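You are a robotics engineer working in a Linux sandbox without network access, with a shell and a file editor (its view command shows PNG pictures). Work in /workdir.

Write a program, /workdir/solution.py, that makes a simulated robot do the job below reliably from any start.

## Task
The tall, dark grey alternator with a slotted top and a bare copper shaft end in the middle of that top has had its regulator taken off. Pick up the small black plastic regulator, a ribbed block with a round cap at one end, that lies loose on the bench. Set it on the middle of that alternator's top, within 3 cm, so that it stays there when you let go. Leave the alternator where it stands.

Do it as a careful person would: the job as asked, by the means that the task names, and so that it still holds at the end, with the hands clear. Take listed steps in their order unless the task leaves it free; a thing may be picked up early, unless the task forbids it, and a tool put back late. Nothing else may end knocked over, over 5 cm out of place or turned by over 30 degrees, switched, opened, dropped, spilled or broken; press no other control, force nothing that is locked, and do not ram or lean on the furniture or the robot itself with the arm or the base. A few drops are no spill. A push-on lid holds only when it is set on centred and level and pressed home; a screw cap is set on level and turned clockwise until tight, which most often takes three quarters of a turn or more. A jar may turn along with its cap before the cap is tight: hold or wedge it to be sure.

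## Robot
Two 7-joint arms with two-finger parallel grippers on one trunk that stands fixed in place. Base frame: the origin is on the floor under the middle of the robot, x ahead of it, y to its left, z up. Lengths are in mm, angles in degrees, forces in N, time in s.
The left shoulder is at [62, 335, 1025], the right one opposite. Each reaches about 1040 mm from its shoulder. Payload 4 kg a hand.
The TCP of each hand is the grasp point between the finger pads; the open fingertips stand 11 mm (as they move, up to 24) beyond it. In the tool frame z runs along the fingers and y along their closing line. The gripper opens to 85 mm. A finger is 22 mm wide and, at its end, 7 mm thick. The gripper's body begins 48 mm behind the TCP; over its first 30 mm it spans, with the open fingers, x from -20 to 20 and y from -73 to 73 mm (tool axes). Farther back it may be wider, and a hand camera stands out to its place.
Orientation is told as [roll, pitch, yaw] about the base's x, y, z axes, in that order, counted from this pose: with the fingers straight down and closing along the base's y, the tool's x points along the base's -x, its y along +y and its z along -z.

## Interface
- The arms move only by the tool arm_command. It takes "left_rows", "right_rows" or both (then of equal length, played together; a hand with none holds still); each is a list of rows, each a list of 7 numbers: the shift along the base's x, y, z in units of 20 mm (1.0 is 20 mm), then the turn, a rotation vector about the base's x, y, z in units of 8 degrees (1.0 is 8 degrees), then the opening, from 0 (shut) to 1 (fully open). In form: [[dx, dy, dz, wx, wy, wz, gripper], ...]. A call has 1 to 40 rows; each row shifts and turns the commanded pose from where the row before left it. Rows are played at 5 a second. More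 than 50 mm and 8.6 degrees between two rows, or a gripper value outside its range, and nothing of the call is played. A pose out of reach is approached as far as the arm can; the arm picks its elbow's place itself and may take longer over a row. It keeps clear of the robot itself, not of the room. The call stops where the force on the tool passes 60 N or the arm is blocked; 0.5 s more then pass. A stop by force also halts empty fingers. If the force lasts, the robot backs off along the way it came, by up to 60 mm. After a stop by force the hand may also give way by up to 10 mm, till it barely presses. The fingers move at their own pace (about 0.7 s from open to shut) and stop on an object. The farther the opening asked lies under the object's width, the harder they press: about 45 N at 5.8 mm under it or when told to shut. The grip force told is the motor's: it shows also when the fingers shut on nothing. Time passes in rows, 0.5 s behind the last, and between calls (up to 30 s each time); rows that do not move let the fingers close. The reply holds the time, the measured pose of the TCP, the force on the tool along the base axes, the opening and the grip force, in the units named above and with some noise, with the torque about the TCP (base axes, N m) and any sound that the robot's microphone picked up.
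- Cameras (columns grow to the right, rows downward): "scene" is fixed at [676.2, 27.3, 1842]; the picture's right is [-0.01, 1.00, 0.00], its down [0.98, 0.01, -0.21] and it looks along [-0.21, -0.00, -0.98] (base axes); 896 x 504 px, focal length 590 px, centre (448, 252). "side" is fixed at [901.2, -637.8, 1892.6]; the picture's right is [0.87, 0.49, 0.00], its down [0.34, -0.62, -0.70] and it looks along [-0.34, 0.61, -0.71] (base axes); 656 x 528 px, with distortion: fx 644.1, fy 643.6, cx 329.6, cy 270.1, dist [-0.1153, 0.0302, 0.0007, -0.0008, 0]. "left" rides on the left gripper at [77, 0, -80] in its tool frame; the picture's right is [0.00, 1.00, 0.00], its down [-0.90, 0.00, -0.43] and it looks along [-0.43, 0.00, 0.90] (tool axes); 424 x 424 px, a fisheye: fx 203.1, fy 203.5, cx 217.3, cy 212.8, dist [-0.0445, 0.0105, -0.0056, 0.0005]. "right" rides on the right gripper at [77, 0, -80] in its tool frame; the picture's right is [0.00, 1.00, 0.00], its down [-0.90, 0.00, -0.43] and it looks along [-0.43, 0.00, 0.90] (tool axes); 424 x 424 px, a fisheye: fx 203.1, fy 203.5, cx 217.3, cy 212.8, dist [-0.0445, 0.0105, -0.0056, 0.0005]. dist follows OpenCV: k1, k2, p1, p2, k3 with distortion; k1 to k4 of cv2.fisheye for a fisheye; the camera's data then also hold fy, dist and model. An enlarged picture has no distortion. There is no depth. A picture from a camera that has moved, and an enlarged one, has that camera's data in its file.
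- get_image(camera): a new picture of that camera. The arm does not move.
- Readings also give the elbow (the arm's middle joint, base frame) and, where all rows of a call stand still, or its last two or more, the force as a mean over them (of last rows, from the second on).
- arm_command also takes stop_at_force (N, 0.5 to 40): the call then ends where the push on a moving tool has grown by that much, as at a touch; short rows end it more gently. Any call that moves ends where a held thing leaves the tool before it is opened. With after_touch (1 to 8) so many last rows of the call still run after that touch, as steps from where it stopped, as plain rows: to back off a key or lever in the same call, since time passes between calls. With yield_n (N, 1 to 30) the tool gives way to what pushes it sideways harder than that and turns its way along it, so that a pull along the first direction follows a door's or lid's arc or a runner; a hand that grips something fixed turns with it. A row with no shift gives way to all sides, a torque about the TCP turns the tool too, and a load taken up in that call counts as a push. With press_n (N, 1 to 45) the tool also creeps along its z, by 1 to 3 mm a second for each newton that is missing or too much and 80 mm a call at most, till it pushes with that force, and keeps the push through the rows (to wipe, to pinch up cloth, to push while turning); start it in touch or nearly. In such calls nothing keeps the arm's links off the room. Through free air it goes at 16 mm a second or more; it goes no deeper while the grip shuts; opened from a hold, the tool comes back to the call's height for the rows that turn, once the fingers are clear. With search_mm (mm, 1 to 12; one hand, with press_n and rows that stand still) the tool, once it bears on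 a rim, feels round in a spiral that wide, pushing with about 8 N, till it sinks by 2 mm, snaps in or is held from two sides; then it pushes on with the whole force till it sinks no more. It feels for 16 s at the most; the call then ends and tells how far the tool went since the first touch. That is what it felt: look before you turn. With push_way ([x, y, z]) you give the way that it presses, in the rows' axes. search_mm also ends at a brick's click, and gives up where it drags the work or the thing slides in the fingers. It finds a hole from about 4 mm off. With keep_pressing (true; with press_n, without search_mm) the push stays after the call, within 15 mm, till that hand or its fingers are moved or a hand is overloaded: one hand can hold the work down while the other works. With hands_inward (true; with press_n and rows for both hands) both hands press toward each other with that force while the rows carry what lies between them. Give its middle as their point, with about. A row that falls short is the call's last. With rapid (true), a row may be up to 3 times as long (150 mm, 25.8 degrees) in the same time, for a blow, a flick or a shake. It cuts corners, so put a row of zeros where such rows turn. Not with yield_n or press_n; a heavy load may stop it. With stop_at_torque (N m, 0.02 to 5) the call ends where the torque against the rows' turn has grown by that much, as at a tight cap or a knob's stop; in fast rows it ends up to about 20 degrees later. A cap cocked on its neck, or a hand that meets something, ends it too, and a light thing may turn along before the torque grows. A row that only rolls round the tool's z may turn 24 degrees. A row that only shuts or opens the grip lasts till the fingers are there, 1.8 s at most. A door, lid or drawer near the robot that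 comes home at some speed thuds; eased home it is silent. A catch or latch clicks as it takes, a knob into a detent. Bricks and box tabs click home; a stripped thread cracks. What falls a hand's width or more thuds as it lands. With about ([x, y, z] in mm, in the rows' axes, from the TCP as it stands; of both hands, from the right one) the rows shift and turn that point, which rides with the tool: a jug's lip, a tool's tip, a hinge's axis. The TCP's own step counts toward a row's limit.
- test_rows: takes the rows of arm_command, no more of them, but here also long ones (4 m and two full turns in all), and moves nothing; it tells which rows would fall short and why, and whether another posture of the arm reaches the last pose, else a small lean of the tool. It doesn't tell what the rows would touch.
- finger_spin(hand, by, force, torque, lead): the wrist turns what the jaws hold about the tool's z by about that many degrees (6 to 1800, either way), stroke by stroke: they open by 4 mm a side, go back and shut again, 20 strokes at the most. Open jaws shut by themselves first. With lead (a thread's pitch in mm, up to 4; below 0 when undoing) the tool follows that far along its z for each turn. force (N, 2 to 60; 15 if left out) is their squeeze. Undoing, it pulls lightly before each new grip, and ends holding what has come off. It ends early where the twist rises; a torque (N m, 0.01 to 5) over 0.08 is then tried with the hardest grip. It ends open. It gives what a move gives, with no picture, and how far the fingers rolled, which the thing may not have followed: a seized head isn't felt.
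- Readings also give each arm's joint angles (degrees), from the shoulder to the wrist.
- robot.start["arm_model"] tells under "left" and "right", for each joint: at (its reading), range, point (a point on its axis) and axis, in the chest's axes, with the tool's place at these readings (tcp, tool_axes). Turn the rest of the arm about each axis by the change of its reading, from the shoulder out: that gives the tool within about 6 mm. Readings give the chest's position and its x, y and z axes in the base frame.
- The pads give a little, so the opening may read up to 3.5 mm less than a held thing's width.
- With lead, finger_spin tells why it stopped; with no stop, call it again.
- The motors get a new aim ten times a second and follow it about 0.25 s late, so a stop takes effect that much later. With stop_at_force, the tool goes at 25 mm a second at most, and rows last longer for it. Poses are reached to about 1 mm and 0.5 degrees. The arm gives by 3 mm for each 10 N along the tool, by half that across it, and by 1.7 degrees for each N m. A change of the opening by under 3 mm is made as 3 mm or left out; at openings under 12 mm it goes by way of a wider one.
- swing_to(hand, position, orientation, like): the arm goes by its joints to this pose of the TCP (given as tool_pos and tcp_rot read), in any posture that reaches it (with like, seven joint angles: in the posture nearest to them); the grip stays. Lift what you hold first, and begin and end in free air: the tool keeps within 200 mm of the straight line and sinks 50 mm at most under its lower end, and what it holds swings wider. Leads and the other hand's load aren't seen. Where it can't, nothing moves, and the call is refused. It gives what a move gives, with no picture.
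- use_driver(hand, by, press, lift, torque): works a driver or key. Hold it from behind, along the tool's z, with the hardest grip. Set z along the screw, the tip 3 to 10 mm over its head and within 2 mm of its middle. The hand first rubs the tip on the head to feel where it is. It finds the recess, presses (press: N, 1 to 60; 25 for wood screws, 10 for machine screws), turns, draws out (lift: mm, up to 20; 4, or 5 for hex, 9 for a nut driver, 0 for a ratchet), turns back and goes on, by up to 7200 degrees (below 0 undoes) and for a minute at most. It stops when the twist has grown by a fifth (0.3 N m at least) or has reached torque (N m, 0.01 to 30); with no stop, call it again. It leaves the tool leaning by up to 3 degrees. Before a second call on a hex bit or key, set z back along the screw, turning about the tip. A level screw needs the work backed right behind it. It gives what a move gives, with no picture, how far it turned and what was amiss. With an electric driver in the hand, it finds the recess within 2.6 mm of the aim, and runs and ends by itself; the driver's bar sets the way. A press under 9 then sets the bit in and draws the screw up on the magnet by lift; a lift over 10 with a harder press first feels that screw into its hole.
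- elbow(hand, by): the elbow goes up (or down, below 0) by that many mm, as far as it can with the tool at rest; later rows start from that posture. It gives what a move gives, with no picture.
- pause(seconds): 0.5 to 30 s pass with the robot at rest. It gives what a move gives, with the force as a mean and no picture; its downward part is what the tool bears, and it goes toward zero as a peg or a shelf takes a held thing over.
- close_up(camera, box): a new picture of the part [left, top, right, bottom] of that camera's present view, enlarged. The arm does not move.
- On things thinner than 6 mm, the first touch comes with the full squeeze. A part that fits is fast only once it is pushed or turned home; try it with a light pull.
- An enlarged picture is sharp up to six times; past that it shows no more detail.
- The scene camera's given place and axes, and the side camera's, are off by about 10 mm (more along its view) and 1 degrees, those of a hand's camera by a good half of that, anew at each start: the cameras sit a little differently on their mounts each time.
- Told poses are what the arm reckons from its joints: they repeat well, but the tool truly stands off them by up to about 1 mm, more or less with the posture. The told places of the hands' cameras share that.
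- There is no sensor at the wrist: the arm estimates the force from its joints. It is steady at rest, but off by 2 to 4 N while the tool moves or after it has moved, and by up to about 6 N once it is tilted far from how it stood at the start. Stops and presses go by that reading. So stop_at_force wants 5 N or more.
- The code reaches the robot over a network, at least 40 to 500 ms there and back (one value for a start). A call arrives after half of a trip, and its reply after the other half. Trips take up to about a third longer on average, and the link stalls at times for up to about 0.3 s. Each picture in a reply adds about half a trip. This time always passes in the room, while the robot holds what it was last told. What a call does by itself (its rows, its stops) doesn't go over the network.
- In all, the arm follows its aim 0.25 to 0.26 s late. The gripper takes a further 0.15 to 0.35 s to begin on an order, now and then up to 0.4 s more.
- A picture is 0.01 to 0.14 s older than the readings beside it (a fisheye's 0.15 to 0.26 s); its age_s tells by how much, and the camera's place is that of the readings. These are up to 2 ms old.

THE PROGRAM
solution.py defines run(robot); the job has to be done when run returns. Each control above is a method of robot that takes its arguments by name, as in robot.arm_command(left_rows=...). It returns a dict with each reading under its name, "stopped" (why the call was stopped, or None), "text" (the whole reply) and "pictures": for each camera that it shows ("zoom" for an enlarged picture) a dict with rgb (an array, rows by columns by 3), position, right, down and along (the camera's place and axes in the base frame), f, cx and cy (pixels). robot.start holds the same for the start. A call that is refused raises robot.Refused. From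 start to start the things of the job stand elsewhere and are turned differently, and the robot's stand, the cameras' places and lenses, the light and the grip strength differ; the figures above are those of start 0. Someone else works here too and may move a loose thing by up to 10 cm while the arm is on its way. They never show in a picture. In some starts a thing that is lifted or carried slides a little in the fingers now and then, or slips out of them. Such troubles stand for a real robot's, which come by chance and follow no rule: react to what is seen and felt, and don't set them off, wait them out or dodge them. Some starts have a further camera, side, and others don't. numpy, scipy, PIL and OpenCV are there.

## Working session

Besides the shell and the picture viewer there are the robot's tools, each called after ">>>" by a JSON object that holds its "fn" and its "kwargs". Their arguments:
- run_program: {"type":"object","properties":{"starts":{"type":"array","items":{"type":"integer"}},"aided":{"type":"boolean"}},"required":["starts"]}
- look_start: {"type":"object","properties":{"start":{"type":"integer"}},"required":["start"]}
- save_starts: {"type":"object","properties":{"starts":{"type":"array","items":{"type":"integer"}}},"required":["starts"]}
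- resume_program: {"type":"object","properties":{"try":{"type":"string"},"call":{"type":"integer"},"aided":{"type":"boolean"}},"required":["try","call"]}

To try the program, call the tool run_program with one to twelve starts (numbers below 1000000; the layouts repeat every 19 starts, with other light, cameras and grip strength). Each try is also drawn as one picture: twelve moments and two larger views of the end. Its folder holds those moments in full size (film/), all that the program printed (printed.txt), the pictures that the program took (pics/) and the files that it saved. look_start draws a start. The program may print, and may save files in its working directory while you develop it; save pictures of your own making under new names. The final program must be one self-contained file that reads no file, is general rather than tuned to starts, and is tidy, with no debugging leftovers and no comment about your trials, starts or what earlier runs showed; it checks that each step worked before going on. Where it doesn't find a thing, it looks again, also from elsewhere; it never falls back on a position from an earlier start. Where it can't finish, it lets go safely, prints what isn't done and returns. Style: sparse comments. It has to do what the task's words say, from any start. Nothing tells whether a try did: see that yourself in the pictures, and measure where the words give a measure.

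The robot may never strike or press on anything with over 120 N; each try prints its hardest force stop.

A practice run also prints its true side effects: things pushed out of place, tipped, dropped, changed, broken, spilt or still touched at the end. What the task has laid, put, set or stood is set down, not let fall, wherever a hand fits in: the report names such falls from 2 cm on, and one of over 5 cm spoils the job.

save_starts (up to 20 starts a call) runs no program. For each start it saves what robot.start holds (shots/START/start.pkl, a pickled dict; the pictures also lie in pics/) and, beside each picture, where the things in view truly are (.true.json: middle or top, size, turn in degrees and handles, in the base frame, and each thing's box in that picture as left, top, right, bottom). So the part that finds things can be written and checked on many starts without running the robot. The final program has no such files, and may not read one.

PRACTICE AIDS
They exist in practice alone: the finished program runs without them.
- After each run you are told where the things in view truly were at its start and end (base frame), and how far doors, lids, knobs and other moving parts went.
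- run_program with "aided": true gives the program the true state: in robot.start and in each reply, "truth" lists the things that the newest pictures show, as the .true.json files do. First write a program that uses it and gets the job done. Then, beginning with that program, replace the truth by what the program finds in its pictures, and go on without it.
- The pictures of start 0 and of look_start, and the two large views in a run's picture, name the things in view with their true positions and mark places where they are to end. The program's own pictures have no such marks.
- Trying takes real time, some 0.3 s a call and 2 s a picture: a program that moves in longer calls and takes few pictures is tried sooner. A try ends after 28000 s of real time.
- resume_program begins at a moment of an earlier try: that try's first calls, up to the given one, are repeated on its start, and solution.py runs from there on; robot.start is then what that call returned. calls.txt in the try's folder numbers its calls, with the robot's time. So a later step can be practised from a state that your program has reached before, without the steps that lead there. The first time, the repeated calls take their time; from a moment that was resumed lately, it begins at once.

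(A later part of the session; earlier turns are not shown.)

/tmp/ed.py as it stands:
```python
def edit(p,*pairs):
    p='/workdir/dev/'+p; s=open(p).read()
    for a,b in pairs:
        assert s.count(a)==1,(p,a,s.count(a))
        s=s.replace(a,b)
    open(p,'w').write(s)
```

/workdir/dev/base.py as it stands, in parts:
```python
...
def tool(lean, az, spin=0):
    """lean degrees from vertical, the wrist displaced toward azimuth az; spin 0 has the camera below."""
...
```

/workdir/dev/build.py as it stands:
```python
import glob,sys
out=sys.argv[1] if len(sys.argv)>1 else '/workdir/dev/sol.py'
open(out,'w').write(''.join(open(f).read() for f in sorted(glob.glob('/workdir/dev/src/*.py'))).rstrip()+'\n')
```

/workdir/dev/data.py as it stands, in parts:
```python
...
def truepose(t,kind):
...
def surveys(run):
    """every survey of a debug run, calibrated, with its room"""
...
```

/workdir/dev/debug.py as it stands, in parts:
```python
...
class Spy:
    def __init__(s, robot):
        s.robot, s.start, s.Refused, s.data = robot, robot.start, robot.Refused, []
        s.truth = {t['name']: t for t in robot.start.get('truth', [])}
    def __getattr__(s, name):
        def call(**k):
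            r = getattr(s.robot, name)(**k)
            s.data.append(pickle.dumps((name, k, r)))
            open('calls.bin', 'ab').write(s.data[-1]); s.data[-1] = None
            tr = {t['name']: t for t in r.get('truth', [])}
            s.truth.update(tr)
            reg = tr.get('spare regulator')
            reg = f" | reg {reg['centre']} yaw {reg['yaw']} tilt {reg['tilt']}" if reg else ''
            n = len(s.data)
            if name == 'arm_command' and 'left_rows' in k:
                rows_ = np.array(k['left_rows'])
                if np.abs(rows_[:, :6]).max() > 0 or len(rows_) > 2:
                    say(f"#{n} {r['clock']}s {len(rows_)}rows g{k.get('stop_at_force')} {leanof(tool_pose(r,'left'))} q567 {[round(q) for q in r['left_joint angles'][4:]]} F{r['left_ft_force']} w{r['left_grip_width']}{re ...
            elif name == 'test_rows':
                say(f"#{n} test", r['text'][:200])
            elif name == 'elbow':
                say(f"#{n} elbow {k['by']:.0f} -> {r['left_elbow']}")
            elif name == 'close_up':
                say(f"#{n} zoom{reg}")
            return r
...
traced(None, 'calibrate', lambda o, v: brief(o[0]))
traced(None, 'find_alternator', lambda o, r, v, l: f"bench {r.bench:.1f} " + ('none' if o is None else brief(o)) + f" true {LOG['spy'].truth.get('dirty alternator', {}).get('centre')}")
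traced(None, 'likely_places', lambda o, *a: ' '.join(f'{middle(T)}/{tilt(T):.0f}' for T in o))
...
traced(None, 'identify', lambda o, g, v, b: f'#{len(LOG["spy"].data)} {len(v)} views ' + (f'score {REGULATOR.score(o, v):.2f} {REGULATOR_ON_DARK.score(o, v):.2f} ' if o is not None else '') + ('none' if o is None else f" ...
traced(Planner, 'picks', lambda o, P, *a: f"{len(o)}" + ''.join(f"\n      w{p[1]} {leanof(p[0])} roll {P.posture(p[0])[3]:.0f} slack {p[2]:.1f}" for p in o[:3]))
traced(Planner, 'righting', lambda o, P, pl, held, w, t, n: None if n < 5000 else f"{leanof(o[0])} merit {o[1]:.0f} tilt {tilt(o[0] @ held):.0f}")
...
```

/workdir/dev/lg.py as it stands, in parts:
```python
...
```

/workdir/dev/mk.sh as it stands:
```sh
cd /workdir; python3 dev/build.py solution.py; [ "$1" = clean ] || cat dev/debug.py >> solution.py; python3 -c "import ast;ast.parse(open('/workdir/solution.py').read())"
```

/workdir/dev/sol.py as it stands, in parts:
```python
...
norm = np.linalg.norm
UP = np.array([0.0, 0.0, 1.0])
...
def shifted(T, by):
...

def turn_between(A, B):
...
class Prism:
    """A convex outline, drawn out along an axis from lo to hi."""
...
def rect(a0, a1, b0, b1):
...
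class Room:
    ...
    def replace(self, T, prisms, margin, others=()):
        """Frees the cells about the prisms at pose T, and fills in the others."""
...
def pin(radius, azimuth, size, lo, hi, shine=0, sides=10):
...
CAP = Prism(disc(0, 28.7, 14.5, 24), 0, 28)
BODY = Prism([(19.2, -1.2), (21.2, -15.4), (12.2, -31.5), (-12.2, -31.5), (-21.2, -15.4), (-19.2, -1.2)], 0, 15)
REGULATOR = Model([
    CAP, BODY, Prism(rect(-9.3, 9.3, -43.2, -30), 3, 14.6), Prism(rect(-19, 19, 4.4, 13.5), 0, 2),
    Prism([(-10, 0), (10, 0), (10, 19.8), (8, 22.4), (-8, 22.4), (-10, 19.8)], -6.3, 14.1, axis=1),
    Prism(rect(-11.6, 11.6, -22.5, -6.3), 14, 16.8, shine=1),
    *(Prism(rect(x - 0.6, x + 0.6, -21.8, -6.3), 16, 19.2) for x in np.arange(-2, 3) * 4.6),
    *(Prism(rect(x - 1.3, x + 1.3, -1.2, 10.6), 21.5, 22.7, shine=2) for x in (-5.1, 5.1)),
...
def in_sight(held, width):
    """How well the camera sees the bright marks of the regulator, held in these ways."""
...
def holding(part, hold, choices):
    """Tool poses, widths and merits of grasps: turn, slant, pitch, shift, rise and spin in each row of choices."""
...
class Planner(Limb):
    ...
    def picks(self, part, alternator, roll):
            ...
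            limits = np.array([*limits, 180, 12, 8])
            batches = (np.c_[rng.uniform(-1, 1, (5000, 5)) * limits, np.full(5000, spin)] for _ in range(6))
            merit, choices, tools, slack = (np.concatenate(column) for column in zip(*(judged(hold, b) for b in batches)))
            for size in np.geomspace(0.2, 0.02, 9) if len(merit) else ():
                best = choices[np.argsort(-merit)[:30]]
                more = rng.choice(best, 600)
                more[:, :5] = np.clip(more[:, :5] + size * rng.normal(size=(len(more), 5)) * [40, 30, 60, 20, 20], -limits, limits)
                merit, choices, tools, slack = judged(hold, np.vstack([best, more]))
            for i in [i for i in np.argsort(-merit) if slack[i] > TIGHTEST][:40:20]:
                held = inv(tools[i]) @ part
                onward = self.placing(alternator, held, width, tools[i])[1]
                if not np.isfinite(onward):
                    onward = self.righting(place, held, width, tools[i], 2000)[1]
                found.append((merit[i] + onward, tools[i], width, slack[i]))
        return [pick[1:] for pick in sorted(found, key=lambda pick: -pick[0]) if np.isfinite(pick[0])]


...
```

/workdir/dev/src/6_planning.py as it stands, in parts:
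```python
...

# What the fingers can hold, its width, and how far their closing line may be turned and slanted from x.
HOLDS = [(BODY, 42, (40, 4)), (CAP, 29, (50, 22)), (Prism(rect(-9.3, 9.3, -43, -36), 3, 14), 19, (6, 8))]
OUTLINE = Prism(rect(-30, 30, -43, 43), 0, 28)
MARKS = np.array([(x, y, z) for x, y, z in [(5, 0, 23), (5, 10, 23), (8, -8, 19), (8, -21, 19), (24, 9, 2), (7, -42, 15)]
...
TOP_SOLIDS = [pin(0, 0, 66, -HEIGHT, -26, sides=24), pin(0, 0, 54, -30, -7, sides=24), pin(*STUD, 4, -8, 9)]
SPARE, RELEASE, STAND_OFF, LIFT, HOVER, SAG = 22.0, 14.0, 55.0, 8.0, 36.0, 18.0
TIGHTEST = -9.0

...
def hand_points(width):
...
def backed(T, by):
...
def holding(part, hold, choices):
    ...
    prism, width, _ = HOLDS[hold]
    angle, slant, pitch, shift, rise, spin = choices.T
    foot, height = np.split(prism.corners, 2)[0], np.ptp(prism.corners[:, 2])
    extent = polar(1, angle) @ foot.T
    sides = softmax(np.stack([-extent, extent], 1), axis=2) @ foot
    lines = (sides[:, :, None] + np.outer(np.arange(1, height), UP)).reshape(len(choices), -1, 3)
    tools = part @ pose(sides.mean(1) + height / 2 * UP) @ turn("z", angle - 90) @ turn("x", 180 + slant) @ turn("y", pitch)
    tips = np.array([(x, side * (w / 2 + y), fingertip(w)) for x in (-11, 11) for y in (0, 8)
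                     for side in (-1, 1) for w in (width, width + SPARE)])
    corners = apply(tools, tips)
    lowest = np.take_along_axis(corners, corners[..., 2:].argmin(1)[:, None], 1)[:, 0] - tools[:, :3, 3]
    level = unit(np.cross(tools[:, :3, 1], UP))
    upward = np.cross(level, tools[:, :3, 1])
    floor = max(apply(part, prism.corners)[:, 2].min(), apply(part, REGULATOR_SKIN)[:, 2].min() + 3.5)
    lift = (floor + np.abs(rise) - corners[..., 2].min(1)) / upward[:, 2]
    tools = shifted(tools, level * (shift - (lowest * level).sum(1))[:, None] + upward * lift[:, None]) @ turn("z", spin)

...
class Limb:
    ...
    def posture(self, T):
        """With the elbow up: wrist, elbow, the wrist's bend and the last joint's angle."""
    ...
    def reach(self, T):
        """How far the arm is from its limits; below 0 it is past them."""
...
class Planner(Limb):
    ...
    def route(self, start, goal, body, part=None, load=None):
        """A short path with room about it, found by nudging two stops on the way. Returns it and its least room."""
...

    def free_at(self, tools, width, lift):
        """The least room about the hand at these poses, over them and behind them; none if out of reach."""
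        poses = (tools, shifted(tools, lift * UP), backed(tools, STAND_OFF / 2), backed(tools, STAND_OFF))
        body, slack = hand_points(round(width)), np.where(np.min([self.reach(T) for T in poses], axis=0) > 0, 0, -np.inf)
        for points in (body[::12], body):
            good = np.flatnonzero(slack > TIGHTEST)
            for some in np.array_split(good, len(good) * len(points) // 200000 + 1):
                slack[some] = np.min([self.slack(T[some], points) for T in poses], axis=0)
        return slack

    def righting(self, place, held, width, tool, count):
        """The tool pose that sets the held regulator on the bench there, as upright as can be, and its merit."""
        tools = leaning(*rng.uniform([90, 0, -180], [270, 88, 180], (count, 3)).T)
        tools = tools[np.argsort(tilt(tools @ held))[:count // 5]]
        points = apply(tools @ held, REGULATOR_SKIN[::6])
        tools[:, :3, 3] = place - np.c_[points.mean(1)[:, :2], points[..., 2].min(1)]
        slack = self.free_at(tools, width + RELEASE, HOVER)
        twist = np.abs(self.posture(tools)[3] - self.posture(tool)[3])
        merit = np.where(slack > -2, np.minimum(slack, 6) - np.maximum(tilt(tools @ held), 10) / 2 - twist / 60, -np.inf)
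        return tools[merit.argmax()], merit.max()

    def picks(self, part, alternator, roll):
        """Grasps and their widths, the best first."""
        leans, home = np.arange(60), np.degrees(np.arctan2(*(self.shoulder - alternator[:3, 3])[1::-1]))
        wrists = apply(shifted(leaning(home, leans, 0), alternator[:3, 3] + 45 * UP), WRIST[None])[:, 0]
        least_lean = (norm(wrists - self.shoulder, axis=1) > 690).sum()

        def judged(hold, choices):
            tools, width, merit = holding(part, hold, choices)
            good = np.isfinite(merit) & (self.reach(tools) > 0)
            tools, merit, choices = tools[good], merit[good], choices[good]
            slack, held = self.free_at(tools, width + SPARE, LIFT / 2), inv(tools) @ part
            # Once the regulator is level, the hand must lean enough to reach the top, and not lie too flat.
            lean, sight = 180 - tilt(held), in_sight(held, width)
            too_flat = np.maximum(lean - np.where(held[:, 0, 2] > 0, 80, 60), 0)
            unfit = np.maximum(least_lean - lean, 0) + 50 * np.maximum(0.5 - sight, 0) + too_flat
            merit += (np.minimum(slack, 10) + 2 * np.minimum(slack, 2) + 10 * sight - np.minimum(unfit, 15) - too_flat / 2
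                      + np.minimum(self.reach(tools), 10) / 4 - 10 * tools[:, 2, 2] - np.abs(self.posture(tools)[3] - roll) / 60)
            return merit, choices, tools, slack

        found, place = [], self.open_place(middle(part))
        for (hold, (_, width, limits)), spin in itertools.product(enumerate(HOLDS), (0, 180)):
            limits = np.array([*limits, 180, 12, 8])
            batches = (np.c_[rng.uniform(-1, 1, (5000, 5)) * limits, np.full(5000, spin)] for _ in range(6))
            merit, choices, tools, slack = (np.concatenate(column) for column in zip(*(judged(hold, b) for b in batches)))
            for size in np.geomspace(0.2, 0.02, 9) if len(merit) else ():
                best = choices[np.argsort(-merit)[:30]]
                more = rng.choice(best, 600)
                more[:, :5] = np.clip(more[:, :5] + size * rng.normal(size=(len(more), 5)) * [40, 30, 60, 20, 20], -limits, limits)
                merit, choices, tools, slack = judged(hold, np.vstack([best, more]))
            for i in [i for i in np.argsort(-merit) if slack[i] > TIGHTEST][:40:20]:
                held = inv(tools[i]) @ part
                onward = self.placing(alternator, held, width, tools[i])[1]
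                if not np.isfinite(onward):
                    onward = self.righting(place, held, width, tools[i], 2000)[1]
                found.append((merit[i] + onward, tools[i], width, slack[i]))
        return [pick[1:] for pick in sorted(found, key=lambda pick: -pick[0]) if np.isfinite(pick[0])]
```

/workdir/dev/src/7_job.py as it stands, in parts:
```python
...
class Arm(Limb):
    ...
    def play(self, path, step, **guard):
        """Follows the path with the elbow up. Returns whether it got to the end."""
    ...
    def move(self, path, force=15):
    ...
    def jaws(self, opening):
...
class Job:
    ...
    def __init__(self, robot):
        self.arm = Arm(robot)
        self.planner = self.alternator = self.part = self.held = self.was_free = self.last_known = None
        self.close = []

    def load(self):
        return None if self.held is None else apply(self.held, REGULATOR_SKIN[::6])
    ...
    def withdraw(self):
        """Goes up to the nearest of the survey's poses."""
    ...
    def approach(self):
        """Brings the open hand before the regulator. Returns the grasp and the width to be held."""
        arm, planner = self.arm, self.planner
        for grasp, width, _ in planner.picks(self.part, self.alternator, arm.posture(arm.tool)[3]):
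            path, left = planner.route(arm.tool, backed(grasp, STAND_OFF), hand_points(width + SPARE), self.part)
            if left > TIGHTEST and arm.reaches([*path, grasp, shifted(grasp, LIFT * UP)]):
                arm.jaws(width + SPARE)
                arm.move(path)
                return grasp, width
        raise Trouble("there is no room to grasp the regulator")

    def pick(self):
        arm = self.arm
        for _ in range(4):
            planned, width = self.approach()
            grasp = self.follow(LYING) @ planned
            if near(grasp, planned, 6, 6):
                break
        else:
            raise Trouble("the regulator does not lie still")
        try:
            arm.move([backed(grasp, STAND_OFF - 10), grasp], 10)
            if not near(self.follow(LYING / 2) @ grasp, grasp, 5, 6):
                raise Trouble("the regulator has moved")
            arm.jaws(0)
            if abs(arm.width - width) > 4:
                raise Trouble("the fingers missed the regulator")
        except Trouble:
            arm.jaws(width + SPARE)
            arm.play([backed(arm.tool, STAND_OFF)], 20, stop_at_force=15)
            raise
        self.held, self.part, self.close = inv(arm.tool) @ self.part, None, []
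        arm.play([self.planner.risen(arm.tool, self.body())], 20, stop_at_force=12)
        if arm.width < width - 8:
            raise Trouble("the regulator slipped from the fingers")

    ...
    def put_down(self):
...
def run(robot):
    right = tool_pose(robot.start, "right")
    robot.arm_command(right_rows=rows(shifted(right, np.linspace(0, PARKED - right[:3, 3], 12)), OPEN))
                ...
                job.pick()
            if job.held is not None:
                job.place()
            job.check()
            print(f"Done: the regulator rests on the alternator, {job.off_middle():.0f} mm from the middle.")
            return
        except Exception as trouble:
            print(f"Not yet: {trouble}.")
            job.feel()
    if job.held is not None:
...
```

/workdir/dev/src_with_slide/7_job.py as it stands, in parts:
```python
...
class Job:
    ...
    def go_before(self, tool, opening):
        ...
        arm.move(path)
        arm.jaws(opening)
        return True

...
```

```bash
cd /workdir; cp -r dev/src dev/src_v29; PYTHONPATH=/tmp python3 - <<'E'
from ed import edit
edit('src/6_planning.py',
('''# What the fingers can hold, its width, and how far their closing line may be turned and slanted from x.
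HOLDS = [(BODY, 42, (40, 4)), (CAP, 29, (50, 22)), (Prism(rect(-9.3, 9.3, -43, -36), 3, 14), 19, (6, 8))]
''','''# What the fingers can hold, its width, and the limits of their turn, slant, pitch, shift and rise on it.
HOLDS = [(BODY, 42, (40, 4, 180, 12, 8)), (CAP, 29, (50, 22, 180, 16, 14)),
         (Prism(rect(-9.3, 9.3, -43, -36), 3, 14), 19, (6, 8, 180, 20, 8))]
'''),
('''SPARE, RELEASE, STAND_OFF, LIFT, HOVER, SAG = 22.0, 14.0, 55.0, 8.0, 36.0, 18.0
''','''SPARES = (22, 18, 14, 10)
RELEASE, STAND_OFF, LIFT, HOVER, SAG = 14.0, 55.0, 8.0, 36.0, 18.0
'''),
('for w in (width, width + SPARE)])','for w in (width, width + SPARES[0])])'),
('''    def free_at(self, tools, width, lift):
        """The least room about the hand at these poses, over them and behind them; none if out of reach."""
        poses = (tools, shifted(tools, lift * UP), backed(tools, STAND_OFF / 2), backed(tools, STAND_OFF))
        body, slack = hand_points(round(width)), np.where(np.min([self.reach(T) for T in poses], axis=0) > 0, 0, -np.inf)
        for points in (body[::12], body):
            good = np.flatnonzero(slack > TIGHTEST)
            for some in np.array_split(good, len(good) * len(points) // 200000 + 1):
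                slack[some] = np.min([self.slack(T[some], points) for T in poses], axis=0)
        return slack
''','''    def free_at(self, tools, width, spare, lift):
        """The least room about the hand, shut at these poses and over them, open there and behind them."""
        states = [(shifted(tools, by * UP), hand_points(round(width))) for by in (0, lift)]
        states += [(backed(tools, by), hand_points(round(width + spare))) for by in np.linspace(0, STAND_OFF, 4)]
        slack = np.where(np.min([self.reach(T) for T, _ in states], axis=0) > 0, 0, -np.inf)
        for step in (12, 1):
            good = np.flatnonzero(slack > TIGHTEST)
            for some in np.array_split(good, len(good) // (100 * step) + 1):
                slack[some] = np.min([self.slack(T[some], body[::step]) for T, body in states], axis=0)
        return slack

    def opening(self, tool, width):
        """The widest opening that costs this grasp none of the room that it needs."""
        slack = np.array([self.free_at(tool[None], width, spare, 0)[0] for spare in SPARES])
        return width + SPARES[np.argmax(slack >= min(slack.max() - 0.3, 4))]
'''),
('self.free_at(tools, width + RELEASE, HOVER)','self.free_at(tools, width, RELEASE, HOVER)'),
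('''    def picks(self, part, alternator, roll):
        """Grasps and their widths, the best first."""''','''    def picks(self, part, alternator, roll, failed):
        """Grasps and their widths, the best first. Those like one that has failed come late."""'''),
('self.free_at(tools, width + SPARE, LIFT / 2)','self.free_at(tools, width, SPARES[-1], LIFT / 2)'),
('''            return merit, choices, tools, slack

''','''            for T in failed:
                merit -= 15 * (norm(tools[:, :3, 3] - T[:3, 3], axis=1) + norm(turn_between(T, tools), axis=1) < 30)
            return merit, choices, tools, slack

'''),
('limits = np.array([*limits, 180, 12, 8])','limits = np.array(limits)'),
('found.append((merit[i] + onward, tools[i], width, slack[i]))','found.append((merit[i] + onward, tools[i], width))'),
)
edit('src/7_job.py',
('''        self.close = []

    def load''','''        self.close, self.failed = [], []

    def load'''),
('''        for grasp, width, _ in planner.picks(self.part, self.alternator, arm.posture(arm.tool)[3]):
            path, left = planner.route(arm.tool, backed(grasp, STAND_OFF), hand_points(width + SPARE), self.part)
''','''        for grasp, width in planner.picks(self.part, self.alternator, arm.posture(arm.tool)[3], self.failed):
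            opening = planner.opening(grasp, width)
            path, left = planner.route(arm.tool, backed(grasp, STAND_OFF), hand_points(opening), self.part)
'''),
('''                arm.jaws(width + SPARE)
                arm.move(path)''','''                arm.jaws(opening)
                arm.move(path)'''),
('''        try:
            arm.move([backed(grasp, STAND_OFF - 10), grasp], 10)''','''        opening = arm.opening
        try:
            arm.move([backed(grasp, STAND_OFF - 10), grasp], 10)'''),
('''            arm.jaws(width + SPARE)
            arm.play(''','''            self.failed.append(grasp)
            arm.jaws(opening)
            arm.play('''),
('''    if job.held is not None:
        try:
            job.put_down()
        except Exception as trouble:
            print(f"The regulator is still in the fingers: {trouble}.")
''','''    try:
        if job.held is not None:
            job.put_down()
        if job.planner:
            job.withdraw()
    except Exception as trouble:
        print(f"The hand is not clear: {trouble}.")
'''))
edit('debug.py',('slack {p[2]:.1f}"','slack {P.free_at(p[0][None], p[1], 10, 4)[0]:.1f} open {P.opening(p[0], p[1])}"'))
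E
grep -n "SPARE\b" dev/src/*.py
cat > /tmp/t34.py <<'E'
import sys; sys.path.insert(0,'/workdir/dev')
from data import *
def desc(P,tool):
    z=-tool[:3,2]
    return f"{tool[:3,3].round(0)} lean {np.degrees(np.arccos(z[2])):.0f} az {np.degrees(np.arctan2(z[1],z[0]))%360:.0f} {'flip' if tool[2,0]>0 else 'low'} roll {P.posture(tool)[3]:.0f}"
def show(P,T,A,failed=()):
    t=time.time(); pk=P.picks(T,A,-80,failed); print('  time',round(time.time()-t,1),len(pk))
    for g,w in pk[:4]: print('    ',w,desc(P,g),[P.free_at(g[None],w,s,4)[0].round(1) for s in SPARES],P.opening(g,w))
    return pk
get,n=surveys('029_start72')
for i in (0,1,2):
    s=get(i); r=s['room']; T=truepose(s['truth']['spare regulator'],'reg'); T[2,3]=r.bench; T[:2,3]+=[-2,0]
    A=truepose(s['truth']['dirty alternator'],'alt'); A[2,3]=r.bench+143
    r.replace(T,REGULATOR.parts,10); r.replace(A,[pin(0,0,72,-26,25,sides=24)],0,TOP_SOLIDS)
    P=Planner(r,np.array([62,335,1025.])); print(i)
    pk=show(P,T,A)
    if i==2: show(P,T,A,[pk[0][0]])
E
python3 /tmp/t34.py | sed 's/np.float64//g'
```

```text
0
  time 14.9 10
     42 [647. 165. 911.] lean 28 az 184 flip roll -45 [(5.6), (6.8), (8.5), (10.3)] 64
     42 [646. 165. 911.] lean 29 az 184 flip roll -48 [(6.0), (7.3), (8.9), (10.0)] 64
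     42 [652. 165. 910.] lean 12 az 184 low roll 154 [(10.9), (10.9), (10.9), (10.9)] 64
     42 [654. 166. 910.] lean 12 az 191 low roll 146 [(9.7), (9.7), (9.7), (9.7)] 64
1
  time 6.5 4
     42 [723. 185. 907.] lean 61 az 201 flip roll -141 [(-6.6), (-6.1), (-4.5), (-3.1)] 52
     42 [722. 185. 907.] lean 63 az 201 flip roll -144 [(-7.3), (-6.6), (-5.3), (-3.5)] 52
     42 [730. 192. 911.] lean 35 az 173 low roll 161 [(-0.9), (0.5), (0.8), (1.3)] 52
     42 [728. 191. 910.] lean 34 az 175 low roll 158 [(-0.8), (0.2), (0.6), (0.8)] 56
2
  time 8.0 4
     42 [725. 194. 912.] lean 29 az 153 low roll -146 [(-3.6), (-3.8), (-3.0), (-2.9)] 56
     42 [725. 194. 912.] lean 29 az 153 low roll -145 [(-3.4), (-3.3), (-2.8), (-2.8)] 56
     42 [721. 197. 911.] lean 49 az 147 flip roll 127 [(-5.4), (-5.2), (-5.2), (-5.2)] 64
     42 [720. 197. 911.] lean 49 az 148 flip roll 126 [(-5.3), (-5.4), (-5.3), (-5.3)] 64
  time 9.7 4
     42 [721. 197. 912.] lean 49 az 146 flip roll 126 [(-5.2), (-5.1), (-5.1), (-5.1)] 64
     42 [721. 197. 911.] lean 49 az 147 flip roll 125 [(-5.7), (-5.6), (-5.5), (-5.5)] 64
     42 [727. 192. 914.] lean 30 az 180 low roll 152 [(-11.0), (-9.6), (-8.0), (-6.2)] 52
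     42 [724. 192. 912.] lean 29 az 182 low roll 148 [(-11.7), (-9.9), (-8.0), (-5.9)] 52
```

```bash
cd /workdir; cat > /tmp/t35.py <<'E'
import sys; sys.path.insert(0,'/workdir/dev')
from data import *
import sol,inspect,textwrap
src=textwrap.dedent(inspect.getsource(Planner.picks)).replace("            found.append(","            print(hold,spin,desc(self,tools[i]),'merit %.1f slack %.1f onward %.1f sight %.2f'%(merit[i],slack[i],onward,in_sight(held[None],width)[0]),holding(part,hold,choices[i:i+1])[2], choices[i])\n            found.append(").replace("        for i in [i for","        print('   ',hold,spin,len(merit),slack.max() if len(merit) else None)\n        for i in [i for")
def desc(P,tool):
    z=-tool[:3,2]
    return f"{tool[:3,3].round(0)} lean {np.degrees(np.arccos(z[2])):.0f} az {np.degrees(np.arctan2(z[1],z[0]))%360:.0f} {'flip' if tool[2,0]>0 else 'low'} roll {P.posture(tool)[3]:.0f}"
sol.desc=desc; exec(src,sol.__dict__)
get,n=surveys('029_start72')
for i in (1,2):
    s=get(i); r=s['room']; T=truepose(s['truth']['spare regulator'],'reg'); T[2,3]=r.bench; T[:2,3]+=[-2,0]
    A=truepose(s['truth']['dirty alternator'],'alt'); A[2,3]=r.bench+143
    r.replace(T,REGULATOR.parts,10); r.replace(A,[pin(0,0,72,-26,25,sides=24)],0,TOP_SOLIDS)
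    P=Planner(r,np.array([62,335,1025.])); print(i)
    sol.picks(P,T,A,-80,())
E
python3 /tmp/t35.py
```

```text
1
    0 0 368 1.9125069217940869
0 0 [728. 191. 911.] lean 34 az 175 low roll 160 merit 17.6 slack 1.4 onward 0.2 sight 0.34 [12.56] [  1.77  -1.29 -34.44  -1.7   -1.05   0.  ]
0 0 [729. 187. 911.] lean 42 az 201 low roll 91 merit 14.3 slack 1.2 onward 1.0 sight 0.30 [10.45] [ 27.82  -1.57 -41.57  -0.31   1.46   0.  ]
    0 180 236 -2.454119770305944
0 180 [722. 184. 907.] lean 62 az 202 flip roll -141 merit 16.7 slack -2.5 onward 12.1 sight 0.83 [9.5] [ 29.56  -1.88 -61.85   1.4    1.1  180.  ]
0 180 [723. 185. 906.] lean 61 az 201 flip roll -142 merit 14.2 slack -3.8 onward 11.8 sight 0.83 [10.93] [ 29.26  -0.74 -61.24   2.28   0.99 180.  ]
    1 0 610 -9.000565248886485
    1 180 621 -10.198285818099976
    2 0 0 None
    2 180 550 -13.596813917160034
2
    0 0 556 -2.242323875427246
0 0 [725. 194. 912.] lean 29 az 154 low roll -147 merit 18.7 slack -2.7 onward 7.3 sight 0.47 [13.12] [ -3.92  -1.64 -28.69  -1.29  -0.39   0.  ]
0 0 [724. 194. 912.] lean 29 az 156 low roll -149 merit 18.0 slack -2.6 onward 7.3 sight 0.47 [12.28] [ -3.13  -2.44 -28.85  -1.29   0.23   0.  ]
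    0 180 458 -5.083861607222823
0 180 [721. 196. 911.] lean 50 az 146 flip roll 127 merit 10.1 slack -5.1 onward 8.1 sight 0.92 [10.63] [-10.99  -2.32 -49.55   0.86  -1.1  180.  ]
0 180 [721. 197. 911.] lean 50 az 148 flip roll 129 merit 9.2 slack -5.6 onward 7.6 sight 0.92 [11.77] [ -8.45  -1.39 -49.7    1.3    1.51 180.  ]
    1 0 615 -9.000694751739502
    1 180 630 -9.002402544021606
    2 0 325 -9.292963490244958
    2 180 463 -13.966503500938416
```

```bash
cd /workdir; PYTHONPATH=/tmp python3 - <<'E'
from ed import edit
edit('src/6_planning.py',
('''            merit += (np.minimum(slack, 10) + 2 * np.minimum(slack, 2) + 10 * sight - np.minimum(unfit, 15) - too_flat / 2
''','''            merit += (np.interp(slack, [-50, 0, 2, 10], [-300, 0, 6, 14]) + 10 * sight - np.minimum(unfit, 15) - too_flat / 2
'''))
E
python3 /tmp/t35.py;  python3 /tmp/t34.py | sed 's/np.float64//g'
```

```text
1
    0 0 390 2.178708119689939
0 0 [728. 187. 911.] lean 42 az 202 low roll 91 merit 15.9 slack 1.9 onward 0.6 sight 0.30 [10.08] [ 28.79  -1.87 -41.68  -0.97  -1.39   0.  ]
0 0 [726. 186. 910.] lean 43 az 203 low roll 85 merit 14.5 slack 1.6 onward 0.9 sight 0.30 [9.82] [ 30.44  -1.57 -43.29  -0.99  -1.03   0.  ]
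    0 180 243 -2.7596631930049185
0 180 [722. 185. 907.] lean 62 az 201 flip roll -142 merit 7.8 slack -2.8 onward 12.1 sight 0.83 [9.89] [ 29.66  -1.35 -62.15   1.77   1.31 180.  ]
0 180 [723. 185. 907.] lean 61 az 201 flip roll -142 merit 3.3 slack -3.7 onward 11.8 sight 0.92 [10.21] [ 29.25  -0.59 -61.34   1.93  -2.11 180.  ]
    1 0 420 -1.2929916381835938
1 0 [763. 185. 922.] lean 52 az 178 low roll 38 merit -7.4 slack -1.3 onward 1.0 sight 0.30 [3.05] [  8.61   1.88 -52.31  -0.34 -14.     0.  ]
1 0 [764. 186. 922.] lean 52 az 179 low roll 38 merit -11.8 slack -1.8 onward 0.7 sight 0.30 [1.76] [ 11.87   4.77 -51.95   0.56 -12.64   0.  ]
    1 180 611 -7.174887180328369
1 180 [762. 183. 908.] lean 68 az 181 flip roll -157 merit -27.5 slack -7.2 onward 8.5 sight 0.50 [6.04] [  6.3   -9.54 -67.39   1.76  -0.   180.  ]
1 180 [762. 183. 908.] lean 68 az 182 flip roll -156 merit -31.0 slack -7.8 onward 8.9 sight 0.50 [6.34] [  7.43  -9.19 -67.89   2.41   0.48 180.  ]
    2 0 186 -65.47240874052568
    2 180 382 -12.812708854675293
2
    0 0 484 -2.3956642150878906
0 0 [724. 194. 913.] lean 29 az 155 low roll -148 merit 11.0 slack -2.4 onward 7.3 sight 0.47 [11.96] [ -2.95  -1.78 -29.31  -1.    -1.52   0.  ]
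0 0 [724. 194. 912.] lean 28 az 154 low roll -147 merit 9.7 slack -2.9 onward 7.3 sight 0.48 [13.13] [ -4.03  -1.76 -28.44  -1.51  -0.16   0.  ]
    0 180 417 -5.131465911865234
0 180 [722. 196. 911.] lean 50 az 146 flip roll 128 merit -5.6 slack -5.2 onward 8.2 sight 0.92 [10.75] [-10.58  -2.39 -49.69   1.37  -1.09 180.  ]
0 180 [721. 196. 910.] lean 49 az 149 flip roll 131 merit -7.4 slack -5.5 onward 7.4 sight 0.92 [11.51] [ -7.75  -2.46 -49.25   1.67  -0.28 180.  ]
    1 0 432 1.5187711861161262
1 0 [752. 176. 922.] lean 51 az 178 low roll 47 merit 5.2 slack 1.3 onward 0.1 sight 0.30 [3.89] [ 22.4   -0.85 -51.12  -1.27 -12.16   0.  ]
1 0 [752. 176. 922.] lean 51 az 179 low roll 48 merit 4.1 slack 0.8 onward 0.7 sight 0.30 [4.22] [ 23.69  -0.59 -51.39  -0.9   12.39   0.  ]
    1 180 623 -9.007615327835083
    2 0 407 -9.3972030732604
    2 180 494 -14.085332870483398
0
  time 16.0 10
     42 [647. 165. 911.] lean 28 az 184 flip roll -45 [(5.6), (6.8), (8.5), (10.3)] 64
     42 [646. 165. 911.] lean 29 az 184 flip roll -48 [(6.0), (7.3), (8.9), (10.0)] 64
     42 [652. 165. 910.] lean 12 az 184 low roll 154 [(10.9), (10.9), (10.9), (10.9)] 64
     42 [654. 166. 910.] lean 12 az 191 low roll 146 [(9.7), (9.7), (9.7), (9.7)] 64
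1
  time 9.1 8
     42 [722. 184. 907.] lean 62 az 201 flip roll -142 [(-6.5), (-5.8), (-4.0), (-2.6)] 52
     42 [728. 191. 911.] lean 34 az 175 low roll 160 [(-0.8), (1.1), (1.2), (1.2)] 60
     42 [729. 192. 910.] lean 34 az 174 low roll 161 [(-0.9), (-0.3), (0.1), (0.6)] 52
     42 [722. 185. 907.] lean 62 az 200 flip roll -143 [(-7.0), (-6.7), (-5.7), (-3.8)] 52
2
  time 11.7 8
     42 [725. 194. 913.] lean 29 az 154 low roll -147 [(-3.4), (-3.8), (-2.7), (-2.5)] 56
     42 [725. 194. 912.] lean 29 az 152 low roll -142 [(-2.6), (-2.6), (-2.6), (-2.6)] 64
     29 [754. 178. 923.] lean 51 az 178 low roll 40 [(-1.7), (-0.6), (0.6), (1.2)] 39
     42 [721. 196. 911.] lean 49 az 148 flip roll 129 [(-5.1), (-5.0), (-5.0), (-5.0)] 64
  time 13.7 8
     42 [720. 197. 911.] lean 49 az 148 flip roll 128 [(-5.3), (-5.3), (-5.2), (-5.0)] 56
     42 [724. 202. 912.] lean 36 az 119 low roll -94 [(-1.9), (-1.9), (-1.9), (-1.9)] 64
     42 [725. 194. 912.] lean 29 az 155 low roll -148 [(-3.5), (-3.9), (-2.8), (-2.8)] 52
     42 [721. 197. 911.] lean 50 az 147 flip roll 128 [(-5.7), (-5.6), (-5.6), (-5.6)] 64
```

```bash
cd /workdir; PYTHONPATH=/tmp python3 - <<'E'
from ed import edit
edit('src/6_planning.py',
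('''            merit += (np.interp(slack, [-50, 0, 2, 10], [-300, 0, 6, 14]) + 10 * sight - np.minimum(unfit, 15) - too_flat / 2
                      + np.minimum(self.reach(tools), 10) / 4 - 10 * tools[:, 2, 2] - np.abs(self.posture(tools)[3] - roll) / 60)
''','''            merit += np.interp(slack, [-50, -2, 0, 2, 10], [-270, -30, 0, 6, 14]) + np.minimum(self.reach(tools), 10) / 4
            merit += 10 * sight - np.minimum(unfit, 15) - too_flat / 2
            merit -= 10 * tools[:, 2, 2] + np.abs(self.posture(tools)[3] - roll) / 60
'''))
E
python3 /tmp/t34.py | sed 's/np.float64//g'; sh dev/mk.sh; sed -n 116,128p runs/029_start72/calls.txt | cut -c1-120
```

```text
0
  time 20.7 10
     42 [647. 165. 911.] lean 28 az 184 flip roll -45 [(5.6), (6.8), (8.5), (10.3)] 64
     42 [646. 165. 911.] lean 29 az 184 flip roll -48 [(6.0), (7.3), (8.9), (10.0)] 64
     42 [652. 165. 910.] lean 12 az 184 low roll 154 [(10.9), (10.9), (10.9), (10.9)] 64
     42 [654. 166. 910.] lean 12 az 191 low roll 146 [(9.7), (9.7), (9.7), (9.7)] 64
1
  time 8.8 6
     42 [729. 192. 911.] lean 34 az 174 low roll 162 [(-0.9), (0.3), (0.6), (1.2)] 52
     42 [729. 192. 911.] lean 35 az 174 low roll 159 [(-0.9), (0.2), (0.6), (0.9)] 52
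     42 [722. 184. 907.] lean 63 az 201 flip roll -142 [(-6.6), (-5.7), (-4.3), (-2.6)] 52
     42 [723. 185. 906.] lean 63 az 201 flip roll -144 [(-7.0), (-6.5), (-5.3), (-3.8)] 52
2
  time 10.4 6
     29 [753. 176. 921.] lean 51 az 178 low roll 48 [(-1.4), (-0.9), (0.0), (1.0)] 39
     29 [751. 176. 923.] lean 51 az 179 low roll 47 [(-0.5), (0.1), (0.7), (1.2)] 39
     42 [724. 194. 912.] lean 29 az 155 low roll -148 [(-3.4), (-3.7), (-2.8), (-2.6)] 52
     42 [725. 194. 912.] lean 29 az 151 low roll -143 [(-3.5), (-3.8), (-3.0), (-3.0)] 56
  time 9.0 4
     42 [724. 194. 913.] lean 29 az 155 low roll -147 [(-3.4), (-3.8), (-2.8), (-2.4)] 52
     42 [724. 194. 912.] lean 29 az 152 low roll -142 [(-2.6), (-2.6), (-2.6), (-2.6)] 64
     42 [722. 196. 911.] lean 50 az 145 flip roll 127 [(-5.3), (-5.8), (-5.4), (-5.1)] 64
     42 [722. 197. 911.] lean 50 az 142 flip roll 124 [(-5.5), (-5.5), (-5.5), (-5.5)] 64
116 289.1 s arm_command
117 290.0 s arm_command
118 293.9 s arm_command
119 295.5 s arm_command
120 305.1 s arm_command
121 308.6 s arm_command
122 312.2 s arm_command
123 315.8 s arm_command
124 319.4 s arm_command
125 323.9 s arm_command
126 328.4 s arm_command
127 329.4 s arm_command
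128 330.4 s arm_command
```

>>> {"fn": "resume_program", "kwargs": {"try": "029_start72", "call": 128, "aided": true}}

```text
start 72: the program crashed; ended at 333 s after 1 calls; force stops 0; side effects: none; picture: runs/030_start72/film.png
truly, at the start (base frame, mm): spare regulator middle [663.0, 164.0, 894.0], turned -94.0 degrees; dirty alternator middle [625.0, -8.0, 956.0], turned -78.0 degrees; red test probe middle [534.0, 101.0, 885.0], turned -22.0 degrees; red test lead middle [502.0, 135.0, 831.0]; black test probe middle [569.0, 39.0, 885.0], turned -26.0 degrees; cross bit middle [563.0, 360.0, 890.0], turned -103.0 degrees; black test lead middle [502.0, 104.0, 806.0]; wrench socket middle [737.0, 213.0, 1070.0], turned to 0.0 degrees (shut 0.0, open 360.0); red tool tin middle [571.0, 362.0, 892.0], turned -19.0 degrees; cross bit middle [563.0, 374.0, 890.0], turned -105.0 degrees; multimeter dial middle [653.0, 262.0, 915.0], turned to 0.0 degrees (shut -100.0, open 100.0); hand impact driver middle [609.0, -264.0, 895.0], turned -75.0 degrees; flat bit middle [602.0, 346.0, 890.0], turned -114.0 degrees; flat bit middle [601.0, 357.0, 890.0], turned -117.0 degrees; digital multimeter middle [662.0, 263.0, 901.0], turned -86.0 degrees
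truly, at the end (base frame, mm): spare regulator middle [741.0, 188.0, 894.0], turned -115.0 degrees; dirty alternator middle [625.0, -8.0, 956.0], turned -78.0 degrees; cordless impact wrench middle [770.0, 93.0, 1013.0], turned 105.0 degrees; wrench trigger middle [766.0, 104.0, 1020.0], slid to -0.0 (shut 0.0, open 7.0); wrench socket middle [737.0, 213.0, 1070.0], turned to 0.0 degrees (shut 0.0, open 360.0); black test probe middle [569.0, 39.0, 885.0], turned -26.0 degrees; vented cover middle [739.0, -55.0, 891.0], turned -82.0 degrees; red test probe middle [534.0, 101.0, 885.0], turned -22.0 degrees; wrench battery middle [774.0, 76.0, 901.0], turned 105.0 degrees; small nut middle [754.0, 10.0, 882.0], turned -90.0 degrees; red screwdriver middle [615.0, -341.0, 893.0], turned -74.0 degrees; claw rotor middle [901.0, 7.0, 944.0], turned -120.0 degrees; multimeter dial middle [660.0, 256.0, 915.0], turned to 0.0 degrees (shut -100.0, open 100.0); hand impact driver middle [609.0, -264.0, 895.0], turned -75.0 degrees; digital multimeter middle [670.0, 257.0, 901.0], turned -87.0 degrees; stubby screwdriver middle [618.0, -420.0, 897.0], turned -99.0 degrees
truly, parts that move: wrench socket turns from 0 (shut) to 360 (open) degrees: 0 at the start, 0 to 0 on the way, 0 at the end; multimeter dial turns from -100 (shut) to 100 (open) degrees: 0 at the start, 0 to 0 on the way, 0 at the end; wrench trigger slides from 0 (shut) to 7 (open) mm: -0 at the start, -0 to -0 on the way, -0 at the end; red spray button slides from 0 (shut) to 2 (open) mm: -0 at the start, -0 to -0 on the way, -0 at the end; red tin lid turns from 0 (shut) to 180 (open) degrees: 180 at the start, 180 to 180 on the way, 180 at the end
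Traceback (most recent call last):
  File "solution.py", line 1451, in run
    _run(LOG['spy'])
    ~~~~^^^^^^^^^^^^
  File "solution.py", line 1340, in run
    job = Job(robot)
  File "solution.py", line 1135, in __init__
    self.arm = Arm(robot)
               ~~~^^^^^^^
  File "solution.py", line 1051, in __init__
    self.lens = View(robot.start["pictures"]["left"], OPEN)
                     ~~~~~~~~~~~~~~~~~~~~~~~^^^^^^^^
KeyError: 'left'
```

```bash
cd /workdir; PYTHONPATH=/tmp python3 - <<'E'
from ed import edit
edit('debug.py',("        s.truth = {t['name']","        if 'left' not in s.start.get('pictures', {}): s.start = dict(s.start, pictures=robot.get_image(camera='left')['pictures'])\n        s.truth = {t['name']"))
E
sh dev/mk.sh
```

```text
(no output)
```

>>> {"fn": "resume_program", "kwargs": {"try": "029_start72", "call": 128, "aided": true}}

```text
start 72: the program ran to its end; ended at 685 s after 144 calls; force stops 0; side effects: none; picture: runs/031_start72/film.png
truly, at the start (base frame, mm): spare regulator middle [663.0, 164.0, 894.0], turned -94.0 degrees; dirty alternator middle [625.0, -8.0, 956.0], turned -78.0 degrees; red test probe middle [534.0, 101.0, 885.0], turned -22.0 degrees; red test lead middle [502.0, 135.0, 831.0]; black test probe middle [569.0, 39.0, 885.0], turned -26.0 degrees; cross bit middle [563.0, 360.0, 890.0], turned -103.0 degrees; black test lead middle [502.0, 104.0, 806.0]; wrench socket middle [737.0, 213.0, 1070.0], turned to 0.0 degrees (shut 0.0, open 360.0); red tool tin middle [571.0, 362.0, 892.0], turned -19.0 degrees; cross bit middle [563.0, 374.0, 890.0], turned -105.0 degrees; multimeter dial middle [653.0, 262.0, 915.0], turned to 0.0 degrees (shut -100.0, open 100.0);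 hand impact driver middle [609.0, -264.0, 895.0], turned -75.0 degrees; flat bit middle [602.0, 346.0, 890.0], turned -114.0 degrees; flat bit middle [601.0, 357.0, 890.0], turned -117.0 degrees; digital multimeter middle [662.0, 263.0, 901.0], turned -86.0 degrees
truly, at the end (base frame, mm): spare regulator middle [628.0, -8.0, 1037.0], turned -83.0 degrees; dirty alternator middle [625.0, -8.0, 956.0], turned -78.0 degrees; cordless impact wrench middle [770.0, 93.0, 1013.0], turned 105.0 degrees; wrench socket middle [737.0, 213.0, 1070.0], turned to 0.0 degrees (shut 0.0, open 360.0); black test probe middle [569.0, 39.0, 885.0], turned -26.0 degrees; wrench battery middle [774.0, 76.0, 901.0], turned 105.0 degrees; vented cover middle [739.0, -55.0, 891.0], turned -82.0 degrees; small nut middle [754.0, 10.0, 882.0], turned -90.0 degrees; red test probe middle [534.0, 101.0, 885.0], turned -22.0 degrees; claw rotor middle [901.0, 7.0, 944.0], turned -120.0 degrees; multimeter dial middle [661.0, 257.0, 915.0], turned to 0.0 degrees (shut -100.0, open 100.0); red screwdriver middle [615.0, -341.0, 893.0], turned -74.0 degrees; digital multimeter middle [670.0, 258.0, 901.0], turned -86.0 degrees; front housing middle [878.0, 35.0, 900.0], turned -90.0 degrees; big LED bulb middle [979.0, 122.0, 996.0], turned -90.0 degrees; plain cover middle [843.0, -116.0, 898.0], turned -89.0 degrees
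truly, parts that move: wrench socket turns from 0 (shut) to 360 (open) degrees: 0 at the start, 0 to 0 on the way, 0 at the end; multimeter dial turns from -100 (shut) to 100 (open) degrees: 0 at the start, 0 to 0 on the way, 0 at the end; red spray button slides from 0 (shut) to 2 (open) mm: -0 at the start, -0 to -0 on the way, -0 at the end; red tin lid turns from 0 (shut) to 180 (open) degrees: 180 at the start, 180 to 180 on the way, 180 at the end; battery release button slides from 0 (shut) to 2 (open) mm: -0 at the start, -0 to -0 on the way, -0 at the end; yellow hold button slides from 0 (shut) to 2 (open) mm: -0 at the start, -0 to -0 on the way, -0 at the end; wrench trigger slides from 0 (shut) to 7 (open) mm: -0 at the start, -0 to -0 on the way, -0 at the end; wrench direction switch slides from -3 (shut) to 3 (open) mm: -3 at the start, -3 to -3 on the way, -3 at the end
Not yet: the hand was stopped on its way.
Done: the regulator rests on the alternator, 3 mm from the middle.
```

```bash
cd /workdir; python3 dev/lg.py 031_start72 | grep -v 'zoom\|elbow' | cut -c1-190 | grep -v '15rows' 
```

```text
== 031_start72
 find_alternator bench 880.3 [624.2 -8.1 1024.3] rpy [-0. -0. 12.] true [625, -8, 956]
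 likely_places [738.9 188.3 893.3]/0 [475.8 555.9 890.5]/168
 route 70 poses left 8.4
#42 416.8s 10rows g15 [636.7 271.7 1212.5] lean 33 az 173 low q567 [10, 65, 155] w85.1 | reg [741, 188, 894] yaw -115.0 tilt 0
 route 21 poses left 19.5
#46 426.1s 6rows g15 [666.3 125.7 1232.7] lean 25 az 179 low q567 [22, 94, 96] w85.1 | reg [741, 188, 894] yaw -115.0 tilt 0
 identify #48 2 views score 0.79 0.62 [739.1 188.4 894.5] tilt 1 true [[741, 188, 894], -115, 0]
 picks 7
 w29 [753.5 176.4 918.7] lean 51 az 180 low roll 51 slack 2.3 open 39
 w29 [752.4 176.1 918.7] lean 50 az 179 low roll 54 slack 3.0 open 39
 w42 [723.8 195.5 910.3] lean 29 az 148 low roll -138 slack -3.2 open 52
 route 40 poses left 5.2
#50 444.4s 6rows gNone [666.8 125.8 1232.7] lean 25 az 179 low q567 [22, 94, 96] w38.8 | reg [741, 188, 894] yaw -115.0 tilt 0
#53 459.1s 10rows g15 [710.8 176.4 954.2] lean 51 az 180 low q567 [111, 16, 55] w38.8 | reg [741, 188, 894] yaw -115.0 tilt 0
 fit_regulator #55 1v score 1.54 err [-0.8 0.6 -0.2] tilt 1/0 yaw -115/-115.0
 fit_regulator #55 3v score 1.81 err [-1.7 0.5 0.1] tilt 1/0 yaw -115/-115.0
 fit_regulator #55 3v score 1.82 err [-1.7 0.5 0.2] tilt 1/0 yaw -115/-115.0
#56 467.3s 4rows g10 [753.8 177.3 918.3] lean 51 az 180 low q567 [116, 17, 52] w38.8 | reg [741, 188, 894] yaw -115.0 tilt 0
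 fit_regulator #58 1v score 1.57 err [-0.9 0.6 0.3] tilt 1/0 yaw -115/-115.0
 fit_regulator #58 3v score 1.63 err [-1.6 0.6 0.2] tilt 1/0 yaw -115/-115.0
 fit_regulator #58 3v score 1.63 err [-1.6 0.6 0.2] tilt 1/0 yaw -115/-115.0
#59 474.8s 6rows gNone [753.9 177.1 918.6] lean 51 az 179 low q567 [116, 17, 52] w28.5 | reg [740, 187, 894] yaw -112.0 tilt 0
#60 475.7s 1rows g12 [753.8 176.2 926.2] lean 51 az 179 low q567 [114, 16, 54] w28.5 | reg [740, 186, 901] yaw -112.0 tilt 0
 seat none
 righting [632.4 146.8 922.1] lean 43 az 176 low merit 1 tilt 9
 route 24 poses left 0.5
>> Not yet: the hand was stopped on its way.
#62 481.6s 5rows gNone [735.4 170.8 932.3] lean 51 az 180 low q567 [114, 17, 53] w0.0 | reg [737, 183, 894] yaw -111.0 tilt 0
 route 55 poses left 6.4
#66 502.3s 10rows g15 [624. -39. 1225.7] lean 28 az 170 low q567 [34, 95, 150] w0.0 | reg [737, 183, 894] yaw -111.0 tilt 0
 find_alternator bench 880.7 [624.5 -8. 1024. ] rpy [-0. -0. 12.] true [625, -8, 956]
 likely_places [735.1 182.9 893.5]/0
 new_lumps [738.8 183.4 889.9]/9
 route 51 poses left 50.7
#106 578.4s 6rows g15 [667.7 146.1 1232.2] lean 25 az 180 low q567 [19, 93, 98] w85.1 | reg [737, 183, 894] yaw -111.0 tilt 0
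 route 16 poses left 60.0
#110 585.0s 1rows g15 [607. 89.1 1213.9] lean 32 az 185 low q567 [31, 78, 134] w85.1 | reg [737, 183, 894] yaw -111.0 tilt 0
 identify #112 2 views score 0.77 0.58 [735.8 183.7 893.1] tilt 0 true [[737, 183, 894], -111, 0]
 picks 8
 w42 [723.3 187.3 910.4] lean 33 az 182 low roll 141 slack -1.6 open 52
 w29 [752.7 173.4 916.7] lean 49 az 180 low roll 59 slack 1.1 open 39
 w29 [747.9 172.5 916.5] lean 49 az 181 low roll 65 slack 2.6 open 39
 route 25 poses left 11.5
#114 601.6s 6rows gNone [606.5 88.8 1213.8] lean 32 az 185 low q567 [31, 78, 134] w52.4 | reg [737, 183, 894] yaw -111.0 tilt 0
#116 614.6s 10rows g15 [693.6 186.6 956.8] lean 33 az 183 low q567 [40, 33, 130] w52.4 | reg [737, 183, 894] yaw -111.0 tilt 0
 fit_regulator #118 1v score 1.75 err [1. 0.3 -0.9] tilt 0/0 yaw -111/-111.0
 fit_regulator #118 3v score 1.85 err [-1.5 0.5 -0.1] tilt 0/0 yaw -111/-111.0
 fit_regulator #118 3v score 1.85 err [-1.5 0.5 -0.1] tilt 0/0 yaw -111/-111.0
#119 623.5s 4rows g10 [723. 187.4 911.8] lean 33 az 182 low q567 [42, 29, 130] w52.4 | reg [737, 183, 894] yaw -111.0 tilt 0
 fit_regulator #121 1v score 0.99 err [0.3 0.5 -0.7] tilt 0/0 yaw -111/-111.0
 fit_regulator #121 3v score 1.52 err [-1. 0.5 -0.4] tilt 0/0 yaw -111/-111.0
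 fit_regulator #121 3v score 1.53 err [-1.4 0.5 -0.1] tilt 0/0 yaw -111/-111.0
#122 632.0s 6rows gNone [723.2 187.3 911. ] lean 33 az 182 low q567 [42, 29, 130] w42.6 | reg [737, 184, 894] yaw -111.0 tilt 0
#123 632.9s 1rows g12 [723.6 187.6 919.2] lean 33 az 182 low q567 [41, 30, 131] w42.6 | reg [737, 184, 902] yaw -111.0 tilt 0
 seat [616.2 -9.7 1055.1] lean 32 az 210 low
 route 36 poses left 2.3
#126 653.1s 6rows g15 [616.3 -9.5 1091.2] lean 32 az 210 low q567 [39, 86, 100] w42.6 | reg [630, -6, 1074] yaw -83.0 tilt 0
 fit_held #128 scores 0.26 0.69 sight 0.39 err [-0.3 0. 0.4] tilt 1/0 yaw -83/-83.0
 search alt score 0.34 [624.1 -8.2 1023.6] rpy [-0. -0. 12.]
 seat [614.4 -11.4 1053.2] lean 33 az 210 low
#131 661.5s 1rows g15 [614.4 -10.9 1089.6] lean 33 az 210 low q567 [40, 86, 100] w42.6 | reg [628, -8, 1073] yaw -83.0 tilt 0
#133 667.0s 9rows g5 [614. -11.6 1053.8] lean 33 az 210 low q567 [40, 80, 96] w42.6 | reg [628, -8, 1037] yaw -83.0 tilt 0 stopped in row 7 : TOUCH
 sits_alike True
 balanced True
#136 670.3s 6rows gNone [614.1 -11.8 1053.8] lean 33 az 211 low q567 [40, 81, 96] w56.6 | reg [628, -8, 1037] yaw -83.0 tilt 0
#137 673.1s 3rows g15 [588.2 -27.1 1099.6] lean 33 az 211 low q567 [40, 89, 98] w57.4 | reg [628, -8, 1037] yaw -83.0 tilt 0
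 fit_regulator #139 1v score 1.50 err [0.1 0.3 -0.3] tilt 0/0 yaw -83/-83.0
 fit_regulator #139 1v score 1.58 err [1.1 0.8 -0.9] tilt 0/0 yaw -83/-83.0
 fit_regulator #139 1v score 1.60 err [1.4 1. -1.2] tilt 1/0 yaw -83/-83.0
 route 18 poses left 31.9
#141 683.7s 3rows g15 [645.5 33.2 1211.4] lean 25 az 161 flip q567 [14, 88, 69] w57.4 | reg [628, -8, 1037] yaw -83.0 tilt 0
 fit_regulator #143 1v score 1.74 err [-1.4 0.2 -1.1] tilt 3/0 yaw -83/-83.0
 fit_regulator #143 2v score 1.47 err [-1.4 -0.1 0.1] tilt 1/0 yaw -83/-83.0
 fit_regulator #143 2v score 1.47 err [-1.3 -0.1 0.1] tilt 1/0 yaw -83/-83.0
>> Done: the regulator rests on the alternator, 3 mm from the middle.
peak ['VmHWM:\t 466192 kB']
```

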